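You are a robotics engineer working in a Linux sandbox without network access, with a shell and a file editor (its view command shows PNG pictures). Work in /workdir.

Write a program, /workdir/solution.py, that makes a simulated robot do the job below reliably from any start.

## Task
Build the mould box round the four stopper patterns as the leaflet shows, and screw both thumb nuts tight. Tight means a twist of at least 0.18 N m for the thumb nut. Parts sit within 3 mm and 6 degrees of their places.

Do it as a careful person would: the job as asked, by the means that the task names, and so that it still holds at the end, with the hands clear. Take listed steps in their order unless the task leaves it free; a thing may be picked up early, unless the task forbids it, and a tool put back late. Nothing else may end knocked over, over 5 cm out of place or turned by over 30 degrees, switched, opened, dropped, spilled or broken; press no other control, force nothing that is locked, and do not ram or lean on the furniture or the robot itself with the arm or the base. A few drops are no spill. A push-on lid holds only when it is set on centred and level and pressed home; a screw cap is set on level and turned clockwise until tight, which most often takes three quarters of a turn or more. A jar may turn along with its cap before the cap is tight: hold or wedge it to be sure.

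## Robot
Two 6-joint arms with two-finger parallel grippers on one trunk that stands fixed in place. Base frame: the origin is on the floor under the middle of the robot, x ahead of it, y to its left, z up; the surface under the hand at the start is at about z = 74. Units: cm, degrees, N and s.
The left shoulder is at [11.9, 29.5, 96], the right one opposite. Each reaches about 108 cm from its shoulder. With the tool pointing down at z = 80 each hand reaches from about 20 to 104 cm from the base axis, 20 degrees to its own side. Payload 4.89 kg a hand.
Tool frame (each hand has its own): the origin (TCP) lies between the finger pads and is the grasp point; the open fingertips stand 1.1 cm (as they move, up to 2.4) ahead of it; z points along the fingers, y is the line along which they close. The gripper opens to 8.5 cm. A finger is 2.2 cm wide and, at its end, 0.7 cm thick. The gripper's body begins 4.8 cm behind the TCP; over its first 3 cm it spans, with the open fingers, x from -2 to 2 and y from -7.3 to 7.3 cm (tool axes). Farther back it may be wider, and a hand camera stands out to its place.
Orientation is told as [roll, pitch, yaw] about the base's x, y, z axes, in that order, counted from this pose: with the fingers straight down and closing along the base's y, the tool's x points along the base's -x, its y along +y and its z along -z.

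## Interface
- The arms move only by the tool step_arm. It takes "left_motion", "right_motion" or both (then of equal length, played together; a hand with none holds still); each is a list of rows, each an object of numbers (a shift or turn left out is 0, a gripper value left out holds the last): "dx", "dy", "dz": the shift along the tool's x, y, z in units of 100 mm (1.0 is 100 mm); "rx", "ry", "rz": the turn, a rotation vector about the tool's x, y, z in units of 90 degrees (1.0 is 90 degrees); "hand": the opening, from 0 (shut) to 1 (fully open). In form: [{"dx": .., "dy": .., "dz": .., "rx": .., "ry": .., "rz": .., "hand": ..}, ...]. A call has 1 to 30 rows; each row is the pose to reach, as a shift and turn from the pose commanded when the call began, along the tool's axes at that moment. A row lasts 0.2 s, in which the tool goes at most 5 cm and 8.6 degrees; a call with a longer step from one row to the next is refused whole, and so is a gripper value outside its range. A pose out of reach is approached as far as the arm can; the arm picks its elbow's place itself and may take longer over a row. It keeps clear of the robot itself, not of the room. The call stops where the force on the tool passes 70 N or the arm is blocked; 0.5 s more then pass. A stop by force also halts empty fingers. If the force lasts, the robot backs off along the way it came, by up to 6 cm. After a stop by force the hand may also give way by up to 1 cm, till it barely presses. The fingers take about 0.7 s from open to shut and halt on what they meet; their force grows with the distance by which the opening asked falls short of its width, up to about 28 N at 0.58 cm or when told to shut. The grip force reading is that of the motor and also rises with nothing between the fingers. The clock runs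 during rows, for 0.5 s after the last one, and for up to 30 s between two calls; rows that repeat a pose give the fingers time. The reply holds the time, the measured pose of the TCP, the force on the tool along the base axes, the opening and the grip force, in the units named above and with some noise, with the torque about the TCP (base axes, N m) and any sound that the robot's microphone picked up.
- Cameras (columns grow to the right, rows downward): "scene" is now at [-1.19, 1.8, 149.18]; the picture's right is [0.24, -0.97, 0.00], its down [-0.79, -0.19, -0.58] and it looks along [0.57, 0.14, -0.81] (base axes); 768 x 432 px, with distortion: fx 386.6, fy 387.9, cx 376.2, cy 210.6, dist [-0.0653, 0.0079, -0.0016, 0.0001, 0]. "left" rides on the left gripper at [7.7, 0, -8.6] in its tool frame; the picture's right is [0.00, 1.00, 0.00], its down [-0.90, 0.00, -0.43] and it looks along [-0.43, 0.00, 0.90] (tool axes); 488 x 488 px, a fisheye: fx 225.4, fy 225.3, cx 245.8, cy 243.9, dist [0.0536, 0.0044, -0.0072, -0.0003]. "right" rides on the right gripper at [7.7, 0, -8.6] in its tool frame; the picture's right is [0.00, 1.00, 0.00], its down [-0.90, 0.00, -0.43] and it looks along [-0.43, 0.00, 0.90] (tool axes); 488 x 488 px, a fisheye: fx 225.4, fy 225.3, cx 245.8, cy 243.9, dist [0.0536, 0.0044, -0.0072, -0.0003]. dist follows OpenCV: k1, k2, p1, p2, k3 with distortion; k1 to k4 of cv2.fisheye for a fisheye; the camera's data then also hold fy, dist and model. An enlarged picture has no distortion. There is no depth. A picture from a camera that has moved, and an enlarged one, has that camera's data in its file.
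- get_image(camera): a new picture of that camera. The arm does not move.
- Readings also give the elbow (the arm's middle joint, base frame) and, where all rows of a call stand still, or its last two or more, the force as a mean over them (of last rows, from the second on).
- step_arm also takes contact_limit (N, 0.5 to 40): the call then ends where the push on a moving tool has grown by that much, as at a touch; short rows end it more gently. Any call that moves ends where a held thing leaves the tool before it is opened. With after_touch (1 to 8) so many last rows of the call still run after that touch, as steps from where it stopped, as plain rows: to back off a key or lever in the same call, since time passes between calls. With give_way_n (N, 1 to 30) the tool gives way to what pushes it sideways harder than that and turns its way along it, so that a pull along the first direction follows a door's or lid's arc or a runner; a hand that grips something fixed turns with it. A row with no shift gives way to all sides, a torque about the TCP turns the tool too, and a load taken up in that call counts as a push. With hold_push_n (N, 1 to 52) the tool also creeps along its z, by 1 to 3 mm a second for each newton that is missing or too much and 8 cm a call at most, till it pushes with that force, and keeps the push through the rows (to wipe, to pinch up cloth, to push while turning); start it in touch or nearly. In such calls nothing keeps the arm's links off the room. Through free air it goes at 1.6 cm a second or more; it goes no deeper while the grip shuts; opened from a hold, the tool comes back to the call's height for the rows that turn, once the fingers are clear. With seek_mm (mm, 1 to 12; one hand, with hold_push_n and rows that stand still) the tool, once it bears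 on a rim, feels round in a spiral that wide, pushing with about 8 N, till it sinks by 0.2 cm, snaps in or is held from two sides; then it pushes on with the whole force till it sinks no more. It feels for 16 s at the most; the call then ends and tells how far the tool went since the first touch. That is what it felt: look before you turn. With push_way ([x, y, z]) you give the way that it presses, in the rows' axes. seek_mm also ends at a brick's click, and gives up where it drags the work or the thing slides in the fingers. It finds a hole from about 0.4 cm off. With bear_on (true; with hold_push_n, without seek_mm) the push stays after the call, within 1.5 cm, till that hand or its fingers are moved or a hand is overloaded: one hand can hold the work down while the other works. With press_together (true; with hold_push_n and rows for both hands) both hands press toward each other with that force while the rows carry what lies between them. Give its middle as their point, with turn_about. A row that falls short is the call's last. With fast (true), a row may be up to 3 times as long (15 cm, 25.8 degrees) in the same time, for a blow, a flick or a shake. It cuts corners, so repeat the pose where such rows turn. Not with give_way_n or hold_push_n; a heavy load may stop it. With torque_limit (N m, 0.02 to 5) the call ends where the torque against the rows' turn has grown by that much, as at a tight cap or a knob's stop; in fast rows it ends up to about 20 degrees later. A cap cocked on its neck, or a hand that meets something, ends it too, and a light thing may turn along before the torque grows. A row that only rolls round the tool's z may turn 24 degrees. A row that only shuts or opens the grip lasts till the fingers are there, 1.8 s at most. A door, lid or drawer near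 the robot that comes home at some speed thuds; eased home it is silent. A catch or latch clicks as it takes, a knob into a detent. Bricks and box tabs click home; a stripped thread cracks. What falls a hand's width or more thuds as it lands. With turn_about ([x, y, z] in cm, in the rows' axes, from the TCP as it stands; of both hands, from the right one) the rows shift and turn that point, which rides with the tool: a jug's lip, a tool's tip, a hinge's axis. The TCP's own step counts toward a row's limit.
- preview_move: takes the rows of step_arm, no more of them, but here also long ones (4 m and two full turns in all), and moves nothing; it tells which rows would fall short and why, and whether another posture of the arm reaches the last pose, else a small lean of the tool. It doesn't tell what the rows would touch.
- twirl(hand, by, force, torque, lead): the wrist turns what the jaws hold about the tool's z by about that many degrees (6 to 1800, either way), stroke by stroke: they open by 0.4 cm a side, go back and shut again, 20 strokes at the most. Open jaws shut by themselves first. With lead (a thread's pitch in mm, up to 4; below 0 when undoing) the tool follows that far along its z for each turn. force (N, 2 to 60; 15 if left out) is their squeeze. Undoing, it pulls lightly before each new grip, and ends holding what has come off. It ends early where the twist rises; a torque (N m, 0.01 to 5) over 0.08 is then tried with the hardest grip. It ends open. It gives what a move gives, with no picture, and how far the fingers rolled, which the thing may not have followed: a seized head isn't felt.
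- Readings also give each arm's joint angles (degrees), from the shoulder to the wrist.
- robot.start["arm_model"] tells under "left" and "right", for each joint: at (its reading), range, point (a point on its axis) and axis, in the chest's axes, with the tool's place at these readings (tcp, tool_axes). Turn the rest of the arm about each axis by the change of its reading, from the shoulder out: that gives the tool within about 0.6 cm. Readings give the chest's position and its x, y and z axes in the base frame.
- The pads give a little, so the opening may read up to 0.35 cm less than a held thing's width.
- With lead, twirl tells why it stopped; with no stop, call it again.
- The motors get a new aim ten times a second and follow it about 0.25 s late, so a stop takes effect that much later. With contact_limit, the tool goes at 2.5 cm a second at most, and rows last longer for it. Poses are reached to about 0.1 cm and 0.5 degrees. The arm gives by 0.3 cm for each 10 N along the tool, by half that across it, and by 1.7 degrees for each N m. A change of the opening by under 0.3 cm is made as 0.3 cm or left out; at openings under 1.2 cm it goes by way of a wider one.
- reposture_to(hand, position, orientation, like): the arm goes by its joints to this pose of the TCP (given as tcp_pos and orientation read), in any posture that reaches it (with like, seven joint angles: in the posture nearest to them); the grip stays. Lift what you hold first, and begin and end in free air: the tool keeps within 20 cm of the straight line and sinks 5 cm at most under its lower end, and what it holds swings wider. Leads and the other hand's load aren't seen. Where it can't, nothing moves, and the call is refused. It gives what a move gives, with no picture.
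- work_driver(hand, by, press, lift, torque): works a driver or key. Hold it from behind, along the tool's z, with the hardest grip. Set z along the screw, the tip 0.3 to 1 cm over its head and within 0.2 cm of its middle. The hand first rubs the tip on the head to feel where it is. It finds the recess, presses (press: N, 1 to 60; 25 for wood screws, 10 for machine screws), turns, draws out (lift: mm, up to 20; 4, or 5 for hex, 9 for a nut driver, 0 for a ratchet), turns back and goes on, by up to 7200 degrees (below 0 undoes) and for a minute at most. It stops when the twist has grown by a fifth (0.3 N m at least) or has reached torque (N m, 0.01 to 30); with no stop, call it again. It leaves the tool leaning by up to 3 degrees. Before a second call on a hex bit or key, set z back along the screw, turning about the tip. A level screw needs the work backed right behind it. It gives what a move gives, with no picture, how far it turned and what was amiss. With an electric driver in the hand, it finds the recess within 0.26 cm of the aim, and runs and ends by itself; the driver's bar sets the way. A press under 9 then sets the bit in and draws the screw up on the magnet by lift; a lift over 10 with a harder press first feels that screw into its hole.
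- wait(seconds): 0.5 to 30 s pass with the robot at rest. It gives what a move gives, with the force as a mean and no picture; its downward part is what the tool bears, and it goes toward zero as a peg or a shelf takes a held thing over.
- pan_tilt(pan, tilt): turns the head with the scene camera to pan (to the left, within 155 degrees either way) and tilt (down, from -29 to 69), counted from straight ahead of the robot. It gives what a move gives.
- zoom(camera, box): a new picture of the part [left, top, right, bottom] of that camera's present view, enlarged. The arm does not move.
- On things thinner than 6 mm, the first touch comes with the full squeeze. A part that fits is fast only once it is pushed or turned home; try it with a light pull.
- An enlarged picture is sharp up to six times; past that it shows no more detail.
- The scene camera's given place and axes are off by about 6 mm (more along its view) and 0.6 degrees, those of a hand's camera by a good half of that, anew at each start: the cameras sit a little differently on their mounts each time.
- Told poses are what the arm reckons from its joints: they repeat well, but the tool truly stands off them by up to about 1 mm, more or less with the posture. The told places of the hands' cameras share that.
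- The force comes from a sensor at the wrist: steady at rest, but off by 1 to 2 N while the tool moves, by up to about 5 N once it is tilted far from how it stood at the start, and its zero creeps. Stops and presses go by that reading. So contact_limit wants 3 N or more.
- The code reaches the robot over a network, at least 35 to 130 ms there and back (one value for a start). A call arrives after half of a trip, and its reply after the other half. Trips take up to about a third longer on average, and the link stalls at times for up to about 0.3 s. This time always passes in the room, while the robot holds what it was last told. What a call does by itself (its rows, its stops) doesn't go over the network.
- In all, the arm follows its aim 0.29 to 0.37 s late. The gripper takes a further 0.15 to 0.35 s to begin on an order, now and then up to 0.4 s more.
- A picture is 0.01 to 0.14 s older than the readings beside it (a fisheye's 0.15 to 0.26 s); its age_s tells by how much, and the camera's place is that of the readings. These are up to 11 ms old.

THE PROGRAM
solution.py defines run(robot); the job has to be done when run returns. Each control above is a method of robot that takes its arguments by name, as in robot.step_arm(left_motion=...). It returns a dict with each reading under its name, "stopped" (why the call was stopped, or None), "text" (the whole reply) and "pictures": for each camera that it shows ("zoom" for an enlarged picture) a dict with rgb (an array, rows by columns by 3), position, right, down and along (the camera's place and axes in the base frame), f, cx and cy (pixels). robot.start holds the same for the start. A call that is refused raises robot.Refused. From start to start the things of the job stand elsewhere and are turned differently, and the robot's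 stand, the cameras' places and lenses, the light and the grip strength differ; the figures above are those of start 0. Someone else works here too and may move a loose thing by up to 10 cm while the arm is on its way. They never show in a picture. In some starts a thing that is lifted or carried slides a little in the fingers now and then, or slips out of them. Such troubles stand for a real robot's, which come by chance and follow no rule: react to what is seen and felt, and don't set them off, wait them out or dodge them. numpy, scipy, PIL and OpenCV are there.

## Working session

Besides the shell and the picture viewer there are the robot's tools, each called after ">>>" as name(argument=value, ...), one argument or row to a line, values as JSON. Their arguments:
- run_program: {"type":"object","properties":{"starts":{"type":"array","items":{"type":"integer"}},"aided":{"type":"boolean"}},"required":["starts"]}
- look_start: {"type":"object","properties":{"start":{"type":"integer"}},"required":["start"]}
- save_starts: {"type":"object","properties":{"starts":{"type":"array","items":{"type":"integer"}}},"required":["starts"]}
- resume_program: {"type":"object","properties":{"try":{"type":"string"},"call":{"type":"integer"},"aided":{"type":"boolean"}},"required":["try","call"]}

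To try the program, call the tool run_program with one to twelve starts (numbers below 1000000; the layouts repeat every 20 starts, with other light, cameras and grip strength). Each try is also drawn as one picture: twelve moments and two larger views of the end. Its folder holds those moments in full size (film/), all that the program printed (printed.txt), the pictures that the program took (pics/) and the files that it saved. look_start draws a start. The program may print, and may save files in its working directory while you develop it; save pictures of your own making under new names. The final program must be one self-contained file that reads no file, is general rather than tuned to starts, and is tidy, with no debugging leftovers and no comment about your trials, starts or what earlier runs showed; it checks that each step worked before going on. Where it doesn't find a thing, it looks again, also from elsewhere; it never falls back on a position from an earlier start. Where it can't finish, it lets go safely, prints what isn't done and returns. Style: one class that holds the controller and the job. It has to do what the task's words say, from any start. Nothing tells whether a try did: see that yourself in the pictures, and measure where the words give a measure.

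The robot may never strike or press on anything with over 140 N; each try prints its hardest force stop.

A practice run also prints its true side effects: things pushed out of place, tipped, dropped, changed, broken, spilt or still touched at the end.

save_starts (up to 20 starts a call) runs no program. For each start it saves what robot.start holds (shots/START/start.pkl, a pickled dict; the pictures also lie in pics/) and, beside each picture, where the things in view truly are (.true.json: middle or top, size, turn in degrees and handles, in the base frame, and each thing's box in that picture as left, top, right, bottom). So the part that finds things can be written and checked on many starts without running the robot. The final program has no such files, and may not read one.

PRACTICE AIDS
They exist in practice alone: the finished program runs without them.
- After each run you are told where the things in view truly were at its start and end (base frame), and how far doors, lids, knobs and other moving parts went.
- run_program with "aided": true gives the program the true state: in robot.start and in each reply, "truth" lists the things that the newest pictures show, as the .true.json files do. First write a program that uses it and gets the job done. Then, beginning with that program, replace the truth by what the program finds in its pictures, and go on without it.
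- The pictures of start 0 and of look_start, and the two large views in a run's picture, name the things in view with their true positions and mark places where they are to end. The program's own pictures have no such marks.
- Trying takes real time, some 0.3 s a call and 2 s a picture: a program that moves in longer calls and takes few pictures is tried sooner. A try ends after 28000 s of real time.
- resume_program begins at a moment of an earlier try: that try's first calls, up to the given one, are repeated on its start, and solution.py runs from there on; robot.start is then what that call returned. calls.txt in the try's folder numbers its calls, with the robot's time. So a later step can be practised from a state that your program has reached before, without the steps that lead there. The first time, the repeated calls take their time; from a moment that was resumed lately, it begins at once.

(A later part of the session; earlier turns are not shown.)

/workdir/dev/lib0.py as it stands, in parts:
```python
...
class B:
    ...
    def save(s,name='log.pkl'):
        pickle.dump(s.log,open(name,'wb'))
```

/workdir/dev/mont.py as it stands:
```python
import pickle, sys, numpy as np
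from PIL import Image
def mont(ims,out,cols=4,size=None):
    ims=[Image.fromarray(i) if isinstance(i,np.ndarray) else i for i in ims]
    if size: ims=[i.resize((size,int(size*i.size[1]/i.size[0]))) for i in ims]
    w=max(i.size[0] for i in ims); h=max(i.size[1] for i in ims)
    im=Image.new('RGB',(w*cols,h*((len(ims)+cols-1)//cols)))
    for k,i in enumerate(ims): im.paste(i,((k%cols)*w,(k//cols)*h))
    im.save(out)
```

>>> run_program(
  starts=[20,21,25,29,30,32,35,36],
  aided=true,
)

```text
start 20: the program ran to its end; ended at 104 s after 68 calls; force stops 0; side effects: none; picture: runs/007_start20/film.png
truly, at the start (base frame, cm): mould box base middle [51.1, 14.5, 78.8], turned -59.0 degrees; ball stopper pattern middle [77.2, -24.7, 76.2], turned 127.0 degrees; faceted stopper pattern middle [35.1, -18.2, 76.2], turned -7.0 degrees; pointed stopper pattern middle [35.0, 1.4, 76.5], turned 45.0 degrees; drum stopper pattern middle [64.5, 33.5, 76.0], turned -28.0 degrees; locating dome middle [59.2, -16.6, 74.9], turned -88.0 degrees; locating dome middle [66.5, 4.7, 74.9], turned 164.0 degrees; locating dome middle [65.7, -5.9, 74.9], turned 92.0 degrees; locating dome middle [63.6, -19.4, 74.9], turned -20.0 degrees; corner post middle [69.5, 58.6, 77.5], turned 11.0 degrees; corner post middle [93.3, 48.5, 77.5], turned 37.0 degrees; corner post middle [67.9, -1.9, 77.5], turned -134.0 degrees; corner post middle [64.8, 46.2, 77.5], turned 126.0 degrees; long wall middle [50.2, 46.4, 77.5], turned -90.0 degrees; long wall middle [54.6, 46.4, 77.5], turned -90.0 degrees; short wall middle [59.0, 51.2, 77.5], turned -90.0 degrees
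truly, at the end (base frame, cm): mould box base middle [51.1, 14.5, 78.8], turned -59.0 degrees; ball stopper pattern middle [77.2, -24.7, 76.2], turned 127.0 degrees; faceted stopper pattern middle [35.1, -18.2, 76.2], turned -7.0 degrees; pointed stopper pattern middle [35.0, 1.4, 76.5], turned 45.0 degrees; drum stopper pattern middle [64.5, 33.5, 76.0], turned -28.0 degrees; locating dome middle [59.2, -16.6, 74.9], turned -88.0 degrees; locating dome middle [66.5, 4.7, 74.9], turned 164.0 degrees; locating dome middle [65.7, -5.9, 74.9], turned 92.0 degrees; locating dome middle [63.6, -19.4, 74.9], turned -20.0 degrees; corner post middle [69.5, 58.6, 77.5], turned 11.0 degrees; corner post middle [93.3, 48.5, 77.5], turned 37.0 degrees; corner post middle [67.9, -1.9, 77.5], turned -134.0 degrees; corner post middle [64.8, 46.2, 77.5], turned 126.0 degrees; long wall middle [50.2, 46.4, 77.5], turned -90.0 degrees; long wall middle [54.6, 46.4, 77.5], turned -90.0 degrees; short wall middle [59.0, 51.2, 77.5], turned -90.0 degrees

start 21: the program ran to its end; ended at 97 s after 68 calls; force stops 0; side effects: none; picture: runs/007_start21/film.png
truly, at the start (base frame, cm): mould box base middle [72.5, 7.9, 78.8], turned -99.0 degrees; ball stopper pattern middle [63.8, -17.0, 76.2], turned -6.0 degrees; faceted stopper pattern middle [76.6, -14.2, 76.2], turned -30.0 degrees; pointed stopper pattern middle [93.9, -19.4, 76.5], turned -101.0 degrees; drum stopper pattern middle [67.3, -9.7, 76.0], turned 86.0 degrees; locating dome middle [87.7, -11.7, 74.9], turned 137.0 degrees; locating dome middle [69.8, -30.7, 74.9], turned -149.0 degrees; locating dome middle [55.3, -0.1, 74.9], turned -90.0 degrees; locating dome middle [68.5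, -22.3, 74.9], turned -168.0 degrees; corner post middle [89.9, 28.0, 77.5], turned -91.0 degrees; corner post middle [86.6, 23.0, 77.5], turned -56.0 degrees; corner post middle [57.3, 16.3, 77.5], turned 52.0 degrees; corner post middle [86.8, 40.9, 77.5], turned 166.0 degrees; long wall middle [64.7, 33.6, 77.5], turned -65.0 degrees; long wall middle [68.7, 35.5, 77.5], turned -65.0 degrees; short wall middle [70.7, 41.7, 77.5], turned -65.0 degrees
truly, at the end (base frame, cm): mould box base middle [72.5, 7.9, 78.8], turned -99.0 degrees; ball stopper pattern middle [63.8, -17.0, 76.2], turned -6.0 degrees; faceted stopper pattern middle [76.6, -14.2, 76.2], turned -30.0 degrees; pointed stopper pattern middle [93.9, -19.4, 76.5], turned -101.0 degrees; drum stopper pattern middle [67.3, -9.7, 76.0], turned 86.0 degrees; locating dome middle [87.7, -11.7, 74.9], turned 137.0 degrees; locating dome middle [69.8, -30.7, 74.9], turned -149.0 degrees; locating dome middle [55.3, -0.1, 74.9], turned -90.0 degrees; locating dome middle [68.5, -22.3, 74.9], turned -168.0 degrees; corner post middle [89.9, 28.0, 77.5], turned -91.0 degrees; corner post middle [86.6, 23.0, 77.5], turned -56.0 degrees; corner post middle [57.3, 16.3, 77.5], turned 52.0 degrees; corner post middle [86.8, 40.9, 77.5], turned 166.0 degrees; long wall middle [64.7, 33.6, 77.5], turned -65.0 degrees; long wall middle [68.7, 35.5, 77.5], turned -65.0 degrees; short wall middle [70.7, 41.7, 77.5], turned -65.0 degrees

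start 25: the program ran to its end; ended at 102 s after 68 calls; force stops 0; side effects: none; picture: runs/007_start25/film.png
truly, at the start (base frame, cm): mould box base middle [60.5, 3.6, 78.8], turned 154.0 degrees; ball stopper pattern middle [85.2, -26.9, 76.2], turned -108.0 degrees; faceted stopper pattern middle [65.4, -23.6, 76.2], turned 83.0 degrees; pointed stopper pattern middle [57.0, -33.4, 76.5], turned 106.0 degrees; drum stopper pattern middle [65.9, -17.3, 76.0], turned -128.0 degrees; locating dome middle [71.1, -14.3, 74.9], turned -161.0 degrees; locating dome middle [98.4, -32.4, 74.9], turned -142.0 degrees; locating dome middle [82.0, -14.4, 74.9], turned 86.0 degrees; locating dome middle [72.1, -33.6, 74.9], turned 105.0 degrees; corner post middle [82.3, 14.9, 77.5], turned -164.0 degrees; corner post middle [57.0, 19.4, 77.5], turned 37.0 degrees; corner post middle [81.7, 41.3, 77.5], turned -19.0 degrees; corner post middle [78.9, -2.7, 77.5], turned 101.0 degrees; long wall middle [68.8, 27.0, 77.5], turned -90.0 degrees; long wall middle [73.2, 27.0, 77.5], turned -90.0 degrees; short wall middle [77.6, 31.8, 77.5], turned -90.0 degrees
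truly, at the end (base frame, cm): mould box base middle [60.5, 3.6, 78.8], turned 154.0 degrees; ball stopper pattern middle [85.2, -26.9, 76.2], turned -108.0 degrees; faceted stopper pattern middle [65.4, -23.6, 76.2], turned 83.0 degrees; pointed stopper pattern middle [57.0, -33.4, 76.5], turned 106.0 degrees; drum stopper pattern middle [65.9, -17.3, 76.0], turned -128.0 degrees; locating dome middle [71.1, -14.3, 74.9], turned -161.0 degrees; locating dome middle [98.4, -32.4, 74.9], turned -142.0 degrees; locating dome middle [82.0, -14.4, 74.9], turned 86.0 degrees; locating dome middle [72.1, -33.6, 74.9], turned 105.0 degrees; corner post middle [82.3, 14.9, 77.5], turned -164.0 degrees; corner post middle [57.0, 19.4, 77.5], turned 37.0 degrees; corner post middle [81.7, 41.3, 77.5], turned -19.0 degrees; corner post middle [78.9, -2.7, 77.5], turned 101.0 degrees; long wall middle [68.8, 27.0, 77.5], turned -90.0 degrees; long wall middle [73.2, 27.0, 77.5], turned -90.0 degrees; short wall middle [77.6, 31.8, 77.5], turned -90.0 degrees

start 29: the program ran to its end; ended at 99 s after 68 calls; force stops 0; side effects: none; picture: runs/007_start29/film.png
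truly, at the start (base frame, cm): mould box base middle [56.0, 17.3, 78.8], turned 4.0 degrees; ball stopper pattern middle [58.4, -12.0, 76.2], turned 108.0 degrees; faceted stopper pattern middle [81.6, 15.4, 76.2], turned -3.0 degrees; pointed stopper pattern middle [70.6, 5.9, 76.5], turned -32.0 degrees; drum stopper pattern middle [58.1, -0.7, 76.0], turned -24.0 degrees; locating dome middle [75.5, -30.0, 74.9], turned -23.0 degrees; locating dome middle [54.3, -17.9, 74.9], turned -126.0 degrees; locating dome middle [76.4, 7.9, 74.9], turned 150.0 degrees; locating dome middle [75.8, -19.5, 74.9], turned -55.0 degrees; corner post middle [107.3, 43.8, 77.5], turned 159.0 degrees; corner post middle [100.3, 38.8, 77.5], turned 132.0 degrees; corner post middle [87.6, 44.3, 77.5], turned -119.0 degrees; corner post middle [72.4, 51.0, 77.5], turned -147.0 degrees; long wall middle [67.6, 37.1, 77.5], turned -91.0 degrees; long wall middle [72.0, 37.0, 77.5], turned -91.0 degrees; short wall middle [76.5, 41.7, 77.5], turned -91.0 degrees
truly, at the end (base frame, cm): mould box base middle [56.0, 17.3, 78.8], turned 4.0 degrees; ball stopper pattern middle [58.4, -12.0, 76.2], turned 108.0 degrees; faceted stopper pattern middle [81.6, 15.4, 76.2], turned -3.0 degrees; pointed stopper pattern middle [70.6, 5.9, 76.5], turned -32.0 degrees; drum stopper pattern middle [58.1, -0.7, 76.0], turned -24.0 degrees; locating dome middle [75.5, -30.0, 74.9], turned -23.0 degrees; locating dome middle [54.3, -17.9, 74.9], turned -126.0 degrees; locating dome middle [76.4, 7.9, 74.9], turned 150.0 degrees; locating dome middle [75.8, -19.5, 74.9], turned -55.0 degrees; corner post middle [107.3, 43.8, 77.5], turned 159.0 degrees; corner post middle [100.3, 38.8, 77.5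], turned 132.0 degrees; corner post middle [87.6, 44.3, 77.5], turned -119.0 degrees; corner post middle [72.4, 51.0, 77.5], turned -147.0 degrees; long wall middle [67.6, 37.1, 77.5], turned -91.0 degrees; long wall middle [72.0, 37.0, 77.5], turned -91.0 degrees; short wall middle [76.5, 41.7, 77.5], turned -91.0 degrees

start 30: the program ran to its end; ended at 102 s after 68 calls; force stops 0; side effects: none; picture: runs/007_start30/film.png
truly, at the start (base frame, cm): mould box base middle [71.1, 1.2, 78.8], turned -87.0 degrees; ball stopper pattern middle [53.8, -31.2, 76.2], turned -79.0 degrees; faceted stopper pattern middle [52.9, -38.4, 76.2], turned 161.0 degrees; pointed stopper pattern middle [67.6, -25.7, 76.5], turned -119.0 degrees; drum stopper pattern middle [81.2, -24.7, 76.0], turned 73.0 degrees; locating dome middle [80.3, -14.4, 74.9], turned 17.0 degrees; locating dome middle [100.0, -25.5, 74.9], turned 80.0 degrees; locating dome middle [81.0, -9.6, 74.9], turned 14.0 degrees; locating dome middle [76.8, -19.2, 74.9], turned -136.0 degrees; corner post middle [103.5, 25.8, 77.5], turned -24.0 degrees; corner post middle [91.1, 30.7, 77.5], turned -82.0 degrees; corner post middle [61.3, 35.2, 77.5], turned -121.0 degrees; corner post middle [58.2, -5.3, 77.5], turned 156.0 degrees; long wall middle [71.2, 29.4, 77.5], turned -110.0 degrees; long wall middle [75.4, 27.9, 77.5], turned -110.0 degrees; short wall middle [81.1, 30.9, 77.5], turned -110.0 degrees
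truly, at the end (base frame, cm): mould box base middle [71.1, 1.2, 78.8], turned -87.0 degrees; ball stopper pattern middle [53.8, -31.2, 76.2], turned -79.0 degrees; faceted stopper pattern middle [52.9, -38.4, 76.2], turned 161.0 degrees; pointed stopper pattern middle [67.6, -25.7, 76.5], turned -119.0 degrees; drum stopper pattern middle [81.2, -24.7, 76.0], turned 73.0 degrees; locating dome middle [80.3, -14.4, 74.9], turned 17.0 degrees; locating dome middle [81.0, -9.6, 74.9], turned 14.0 degrees; locating dome middle [76.8, -19.2, 74.9], turned -136.0 degrees; corner post middle [103.5, 25.8, 77.5], turned -24.0 degrees; corner post middle [91.1, 30.7, 77.5], turned -82.0 degrees; corner post middle [61.3, 35.2, 77.5], turned -121.0 degrees; corner post middle [58.2, -5.3, 77.5], turned 156.0 degrees; long wall middle [71.2, 29.4, 77.5], turned -110.0 degrees; long wall middle [75.4, 27.9, 77.5], turned -110.0 degrees; short wall middle [81.1, 30.9, 77.5], turned -110.0 degrees; short wall middle [77.9, 21.9, 77.5], turned -110.0 degrees

start 32: the program ran to its end; ended at 102 s after 68 calls; force stops 0; side effects: none; picture: runs/007_start32/film.png
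truly, at the start (base frame, cm): mould box base middle [47.9, 7.9, 78.8], turned -8.0 degrees; ball stopper pattern middle [84.7, -22.8, 76.2], turned -41.0 degrees; faceted stopper pattern middle [37.7, -33.0, 76.2], turned 140.0 degrees; pointed stopper pattern middle [60.4, -17.3, 76.5], turned -141.0 degrees; drum stopper pattern middle [57.4, -9.2, 76.0], turned 7.0 degrees; locating dome middle [61.6, -9.0, 74.9], turned -71.0 degrees; locating dome middle [66.4, -0.1, 74.9], turned -63.0 degrees; locating dome middle [46.3, -22.0, 74.9], turned -45.0 degrees; locating dome middle [63.2, -36.8, 74.9], turned 168.0 degrees; corner post middle [73.5, 26.1, 77.5], turned 147.0 degrees; corner post middle [80.3, 42.6, 77.5], turned 28.0 degrees; corner post middle [67.3, 41.6, 77.5], turned -116.0 degrees; corner post middle [59.9, -4.5, 77.5], turned 159.0 degrees; long wall middle [52.4, 40.2, 77.5], turned -83.0 degrees; long wall middle [56.7, 40.7, 77.5], turned -83.0 degrees; short wall middle [60.5, 46.0, 77.5], turned -83.0 degrees
truly, at the end (base frame, cm): mould box base middle [47.9, 7.9, 78.8], turned -8.0 degrees; ball stopper pattern middle [84.7, -22.8, 76.2], turned -41.0 degrees; faceted stopper pattern middle [37.7, -33.0, 76.2], turned 140.0 degrees; pointed stopper pattern middle [60.4, -17.3, 76.5], turned -141.0 degrees; drum stopper pattern middle [57.4, -9.2, 76.0], turned 7.0 degrees; locating dome middle [61.6, -9.0, 74.9], turned -71.0 degrees; locating dome middle [66.4, -0.1, 74.9], turned -63.0 degrees; locating dome middle [46.3, -22.0, 74.9], turned -45.0 degrees; locating dome middle [63.2, -36.8, 74.9], turned 168.0 degrees; corner post middle [73.5, 26.1, 77.5], turned 147.0 degrees; corner post middle [80.3, 42.6, 77.5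], turned 28.0 degrees; corner post middle [67.3, 41.6, 77.5], turned -116.0 degrees; corner post middle [59.9, -4.5, 77.5], turned 159.0 degrees; long wall middle [52.4, 40.2, 77.5], turned -83.0 degrees; long wall middle [56.7, 40.7, 77.5], turned -83.0 degrees; short wall middle [60.5, 46.0, 77.5], turned -83.0 degrees

start 35: the program ran to its end; ended at 106 s after 68 calls; force stops 0; side effects: none; picture: runs/007_start35/film.png
truly, at the start (base frame, cm): mould box base middle [49.6, 12.5, 78.8], turned -83.0 degrees; ball stopper pattern middle [62.9, 9.0, 76.2], turned 175.0 degrees; faceted stopper pattern middle [71.6, -4.2, 76.2], turned 123.0 degrees; pointed stopper pattern middle [63.9, -21.1, 76.5], turned 72.0 degrees; drum stopper pattern middle [54.8, -33.2, 76.0], turned 87.0 degrees; locating dome middle [37.4, -16.1, 74.9], turned -151.0 degrees; locating dome middle [49.2, -22.2, 74.9], turned 46.0 degrees; locating dome middle [44.8, -12.9, 74.9], turned -8.0 degrees; locating dome middle [68.1, 4.9, 74.9], turned 51.0 degrees; corner post middle [91.9, 49.6, 77.5], turned 89.0 degrees; corner post middle [78.7, 45.5, 77.5], turned 122.0 degrees; corner post middle [42.3, 30.7, 77.5], turned -166.0 degrees; corner post middle [69.7, 22.2, 77.5], turned 171.0 degrees; long wall middle [63.1, 40.4, 77.5], turned -98.0 degrees; long wall middle [67.4, 39.8, 77.5], turned -98.0 degrees; short wall middle [72.4, 43.9, 77.5], turned -98.0 degrees
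truly, at the end (base frame, cm): mould box base middle [49.6, 12.5, 78.8], turned -83.0 degrees; ball stopper pattern middle [62.9, 9.0, 76.2], turned 175.0 degrees; faceted stopper pattern middle [71.6, -4.2, 76.2], turned 123.0 degrees; pointed stopper pattern middle [63.9, -21.1, 76.5], turned 72.0 degrees; drum stopper pattern middle [54.8, -33.2, 76.0], turned 87.0 degrees; locating dome middle [37.4, -16.1, 74.9], turned -151.0 degrees; locating dome middle [49.2, -22.2, 74.9], turned 46.0 degrees; locating dome middle [44.8, -12.9, 74.9], turned -8.0 degrees; locating dome middle [68.1, 4.9, 74.9], turned 51.0 degrees; corner post middle [91.9, 49.6, 77.5], turned 89.0 degrees; corner post middle [78.7, 45.5, 77.5], turned 122.0 degrees; corner post middle [42.3, 30.7, 77.5], turned -166.0 degrees; corner post middle [69.7, 22.2, 77.5], turned 171.0 degrees; long wall middle [63.1, 40.4, 77.5], turned -98.0 degrees; long wall middle [67.4, 39.8, 77.5], turned -98.0 degrees; short wall middle [72.4, 43.9, 77.5], turned -98.0 degrees

start 36: the program ran to its end; ended at 104 s after 68 calls; force stops 0; side effects: none; picture: runs/007_start36/film.png
truly, at the start (base frame, cm): mould box base middle [64.5, 7.0, 78.8], turned -175.0 degrees; ball stopper pattern middle [60.0, -6.8, 76.2], turned -55.0 degrees; faceted stopper pattern middle [57.7, -15.8, 76.2], turned 119.0 degrees; pointed stopper pattern middle [63.9, -22.4, 76.5], turned -27.0 degrees; drum stopper pattern middle [52.7, -28.2, 76.0], turned 52.0 degrees; locating dome middle [76.5, -19.2, 74.9], turned -105.0 degrees; locating dome middle [87.8, -32.9, 74.9], turned -88.0 degrees; locating dome middle [89.0, -24.8, 74.9], turned 32.0 degrees; locating dome middle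 [88.2, -19.6, 74.9], turned 22.0 degrees; corner post middle [93.1, 33.7, 77.5], turned -54.0 degrees; corner post middle [76.7, 45.1, 77.5], turned 19.0 degrees; corner post middle [54.4, 20.5, 77.5], turned 141.0 degrees; corner post middle [64.3, 24.3, 77.5], turned 105.0 degrees; long wall middle [68.8, 27.0, 77.5], turned -90.0 degrees; long wall middle [73.2, 27.0, 77.5], turned -90.0 degrees; short wall middle [77.6, 31.8, 77.5], turned -90.0 degrees
truly, at the end (base frame, cm): mould box base middle [64.5, 7.0, 78.8], turned -175.0 degrees; ball stopper pattern middle [60.0, -6.8, 76.2], turned -55.0 degrees; faceted stopper pattern middle [57.7, -15.8, 76.2], turned 119.0 degrees; pointed stopper pattern middle [63.9, -22.4, 76.5], turned -27.0 degrees; drum stopper pattern middle [52.7, -28.2, 76.0], turned 52.0 degrees; locating dome middle [76.5, -19.2, 74.9], turned -105.0 degrees; locating dome middle [87.8, -32.9, 74.9], turned -88.0 degrees; locating dome middle [89.0, -24.8, 74.9], turned 32.0 degrees; locating dome middle [88.2, -19.6, 74.9], turned 22.0 degrees; corner post middle [93.1, 33.7, 77.5], turned -54.0 degrees; corner post middle [76.7, 45.1, 77.5], turned 19.0 degrees; corner post middle [54.4, 20.5, 77.5], turned 141.0 degrees; corner post middle [64.3, 24.3, 77.5], turned 105.0 degrees; long wall middle [68.8, 27.0, 77.5], turned -90.0 degrees; long wall middle [73.2, 27.0, 77.5], turned -90.0 degrees; short wall middle [77.6, 31.8, 77.5], turned -90.0 degrees
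```

```bash
cd /workdir; ls runs; grep -c stopped runs/*/log.txt
```

```text
002_start0
003_start0
004_start0
005_start0
006_start0
007_start20
007_start21
007_start25
007_start29
007_start30
007_start32
007_start35
007_start36
runs/006_start0/log.txt:6
runs/007_start20/log.txt:0
runs/007_start21/log.txt:0
runs/007_start25/log.txt:0
runs/007_start29/log.txt:0
runs/007_start30/log.txt:0
runs/007_start32/log.txt:0
runs/007_start35/log.txt:0
runs/007_start36/log.txt:0
```

```bash
cd /workdir
python3 - <<'EOF'
import sys; sys.path.insert(0,'dev')
from mont import *
ims=[]
for s,idx in ((21,[2,3,8,15,16,21]),(29,[2,3,7,15,16,21]),(35,[1,3,8,14,16,20])):
    L=pickle.load(open(f'runs/007_start{s}/log.pkl','rb'))
    ims+=[L[i]['pic']['rgb'] for i in idx]
print(L[0]['pic']['f'],L[0]['pic']['cx'],L[0]['pic']['cy'],L[0]['pic']['rgb'].shape)
mont(ims,'view/a.png',cols=6,size=330)
EOF
```

```text
312.8 243.3 375.4 (488, 488, 3)
```

View /workdir/view/a.png

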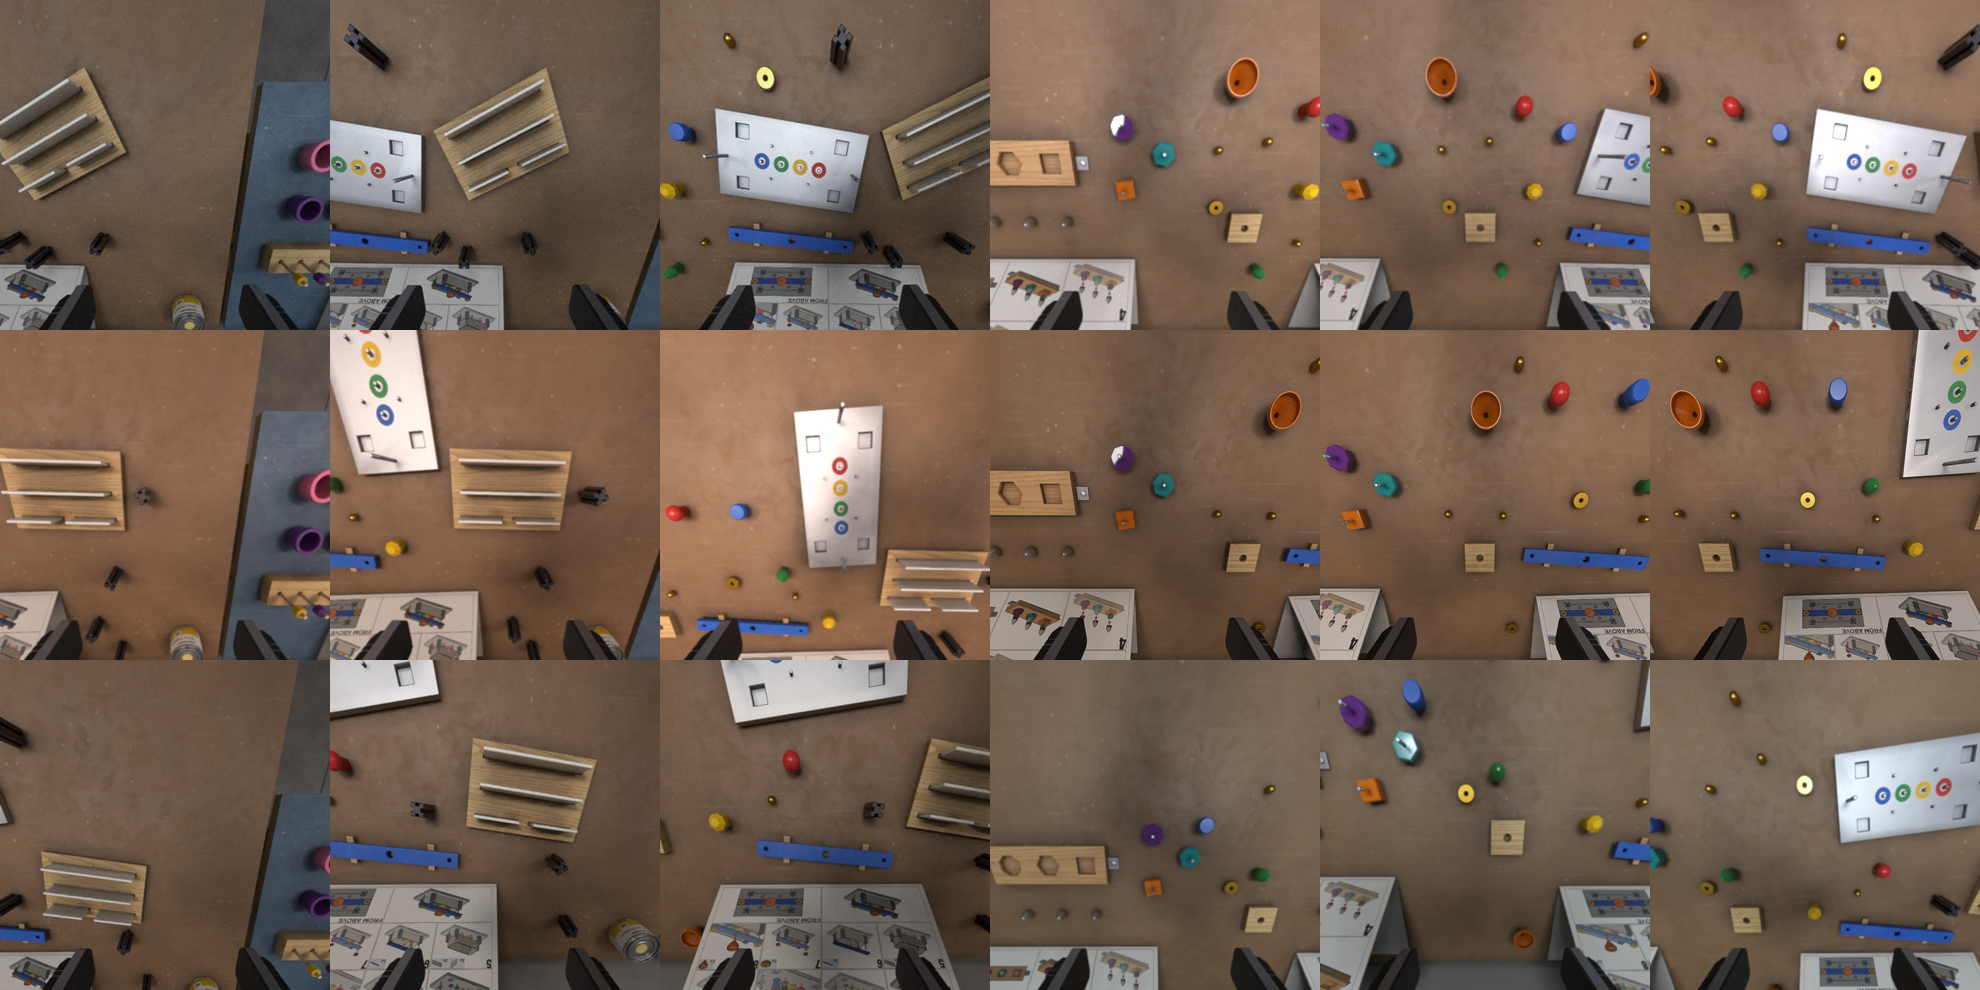

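```bash
cd /workdir; cat > dev/t.py <<'EOF'
import pickle, numpy as np, cv2
from PIL import Image
np.set_printoptions(precision=2,suppress=True,linewidth=200)
im=np.zeros((4*400,4*400,3),np.uint8)
k=0
for s in (20,21,25,29,30,32,35,36):
    L=pickle.load(open(f'runs/007_start{s}/log.pkl','rb'))
    for cam in('left','right'):
        out=[]; canvas=np.zeros((400,400,3),np.uint8)+40
        for l in L:
            if l['cam']!=cam: continue
            x=cv2.GaussianBlur(l['pic']['rgb'].astype(np.float32),(0,0),.8)+6
            a=np.log(x[...,0]/x[...,1]); b=np.log(x[...,2]/x[...,1]); m=(a>.1)&(b<-.05)&(a<.5)&(b>-.5)
            out.append((np.median(a[m]),np.median(b[m]),np.median(x[...,1][m])))
            if l['tag']=='survey':
                u=np.clip(200+a*120,0,399).astype(int); v=np.clip(160-b*120,0,399).astype(int); canvas[v,u]=np.clip(x*1.3,0,255)
        o=np.array(out); print(s,cam,'mean',o[:9].mean(0),'sd',o[:9].std(0),'cal',o[9:].mean(0))
        canvas[160,::3]=255; canvas[::3,200]=255; canvas[40::60,20::60]=255
        im[(k//4)*400:(k//4+1)*400,(k%4)*400:(k%4+1)*400]=canvas; k+=1
Image.fromarray(im[:800]).save('view/a.png')
EOF
python3 dev/t.py
```

```text
20 left mean [ 0.19 -0.16 91.98] sd [0.   0.01 3.16] cal [ 0.2  -0.17 89.53]
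20 right mean [ 0.19 -0.16 85.91] sd [0.   0.   4.73] cal [ 0.19 -0.16 84.23]
21 left mean [ 0.18 -0.18 98.24] sd [0.   0.   7.81] cal [ 0.18 -0.17 94.47]
21 right mean [  0.21  -0.18 114.94] sd [0.   0.   5.39] cal [  0.21  -0.17 102.53]
25 left mean [  0.2   -0.21 118.57] sd [0.   0.   8.36] cal [  0.2   -0.21 117.26]
25 right mean [  0.21  -0.19 128.58] sd [0.   0.   4.12] cal [  0.21  -0.19 114.43]
29 left mean [  0.27  -0.23 103.36] sd [0.05 0.05 8.14] cal [  0.29  -0.25 106.72]
29 right mean [ 0.25 -0.24 95.  ] sd [0.   0.01 3.42] cal [ 0.24 -0.22 92.01]
30 left mean [ 0.15 -0.13 94.88] sd [0.   0.   3.47] cal [  0.14  -0.13 100.96]
30 right mean [ 0.21 -0.19 97.86] sd [0.   0.   7.18] cal [ 0.21 -0.18 86.98]
32 left mean [ 0.2  -0.18 98.45] sd [0.  0.  4.7] cal [ 0.21 -0.19 97.6 ]
32 right mean [  0.18  -0.19 104.62] sd [0.   0.   2.23] cal [ 0.18 -0.19 99.09]
35 left mean [ 0.22 -0.22 85.19] sd [0.   0.   4.12] cal [ 0.22 -0.22 82.74]
35 right mean [  0.16  -0.18 100.81] sd [0.   0.   3.37] cal [ 0.16 -0.18 93.12]
36 left mean [ 0.16 -0.14 90.27] sd [0.   0.   5.14] cal [ 0.16 -0.14 90.09]
36 right mean [ 0.12 -0.12 89.36] sd [0.   0.01 9.3 ] cal [ 0.12 -0.11 79.58]
```

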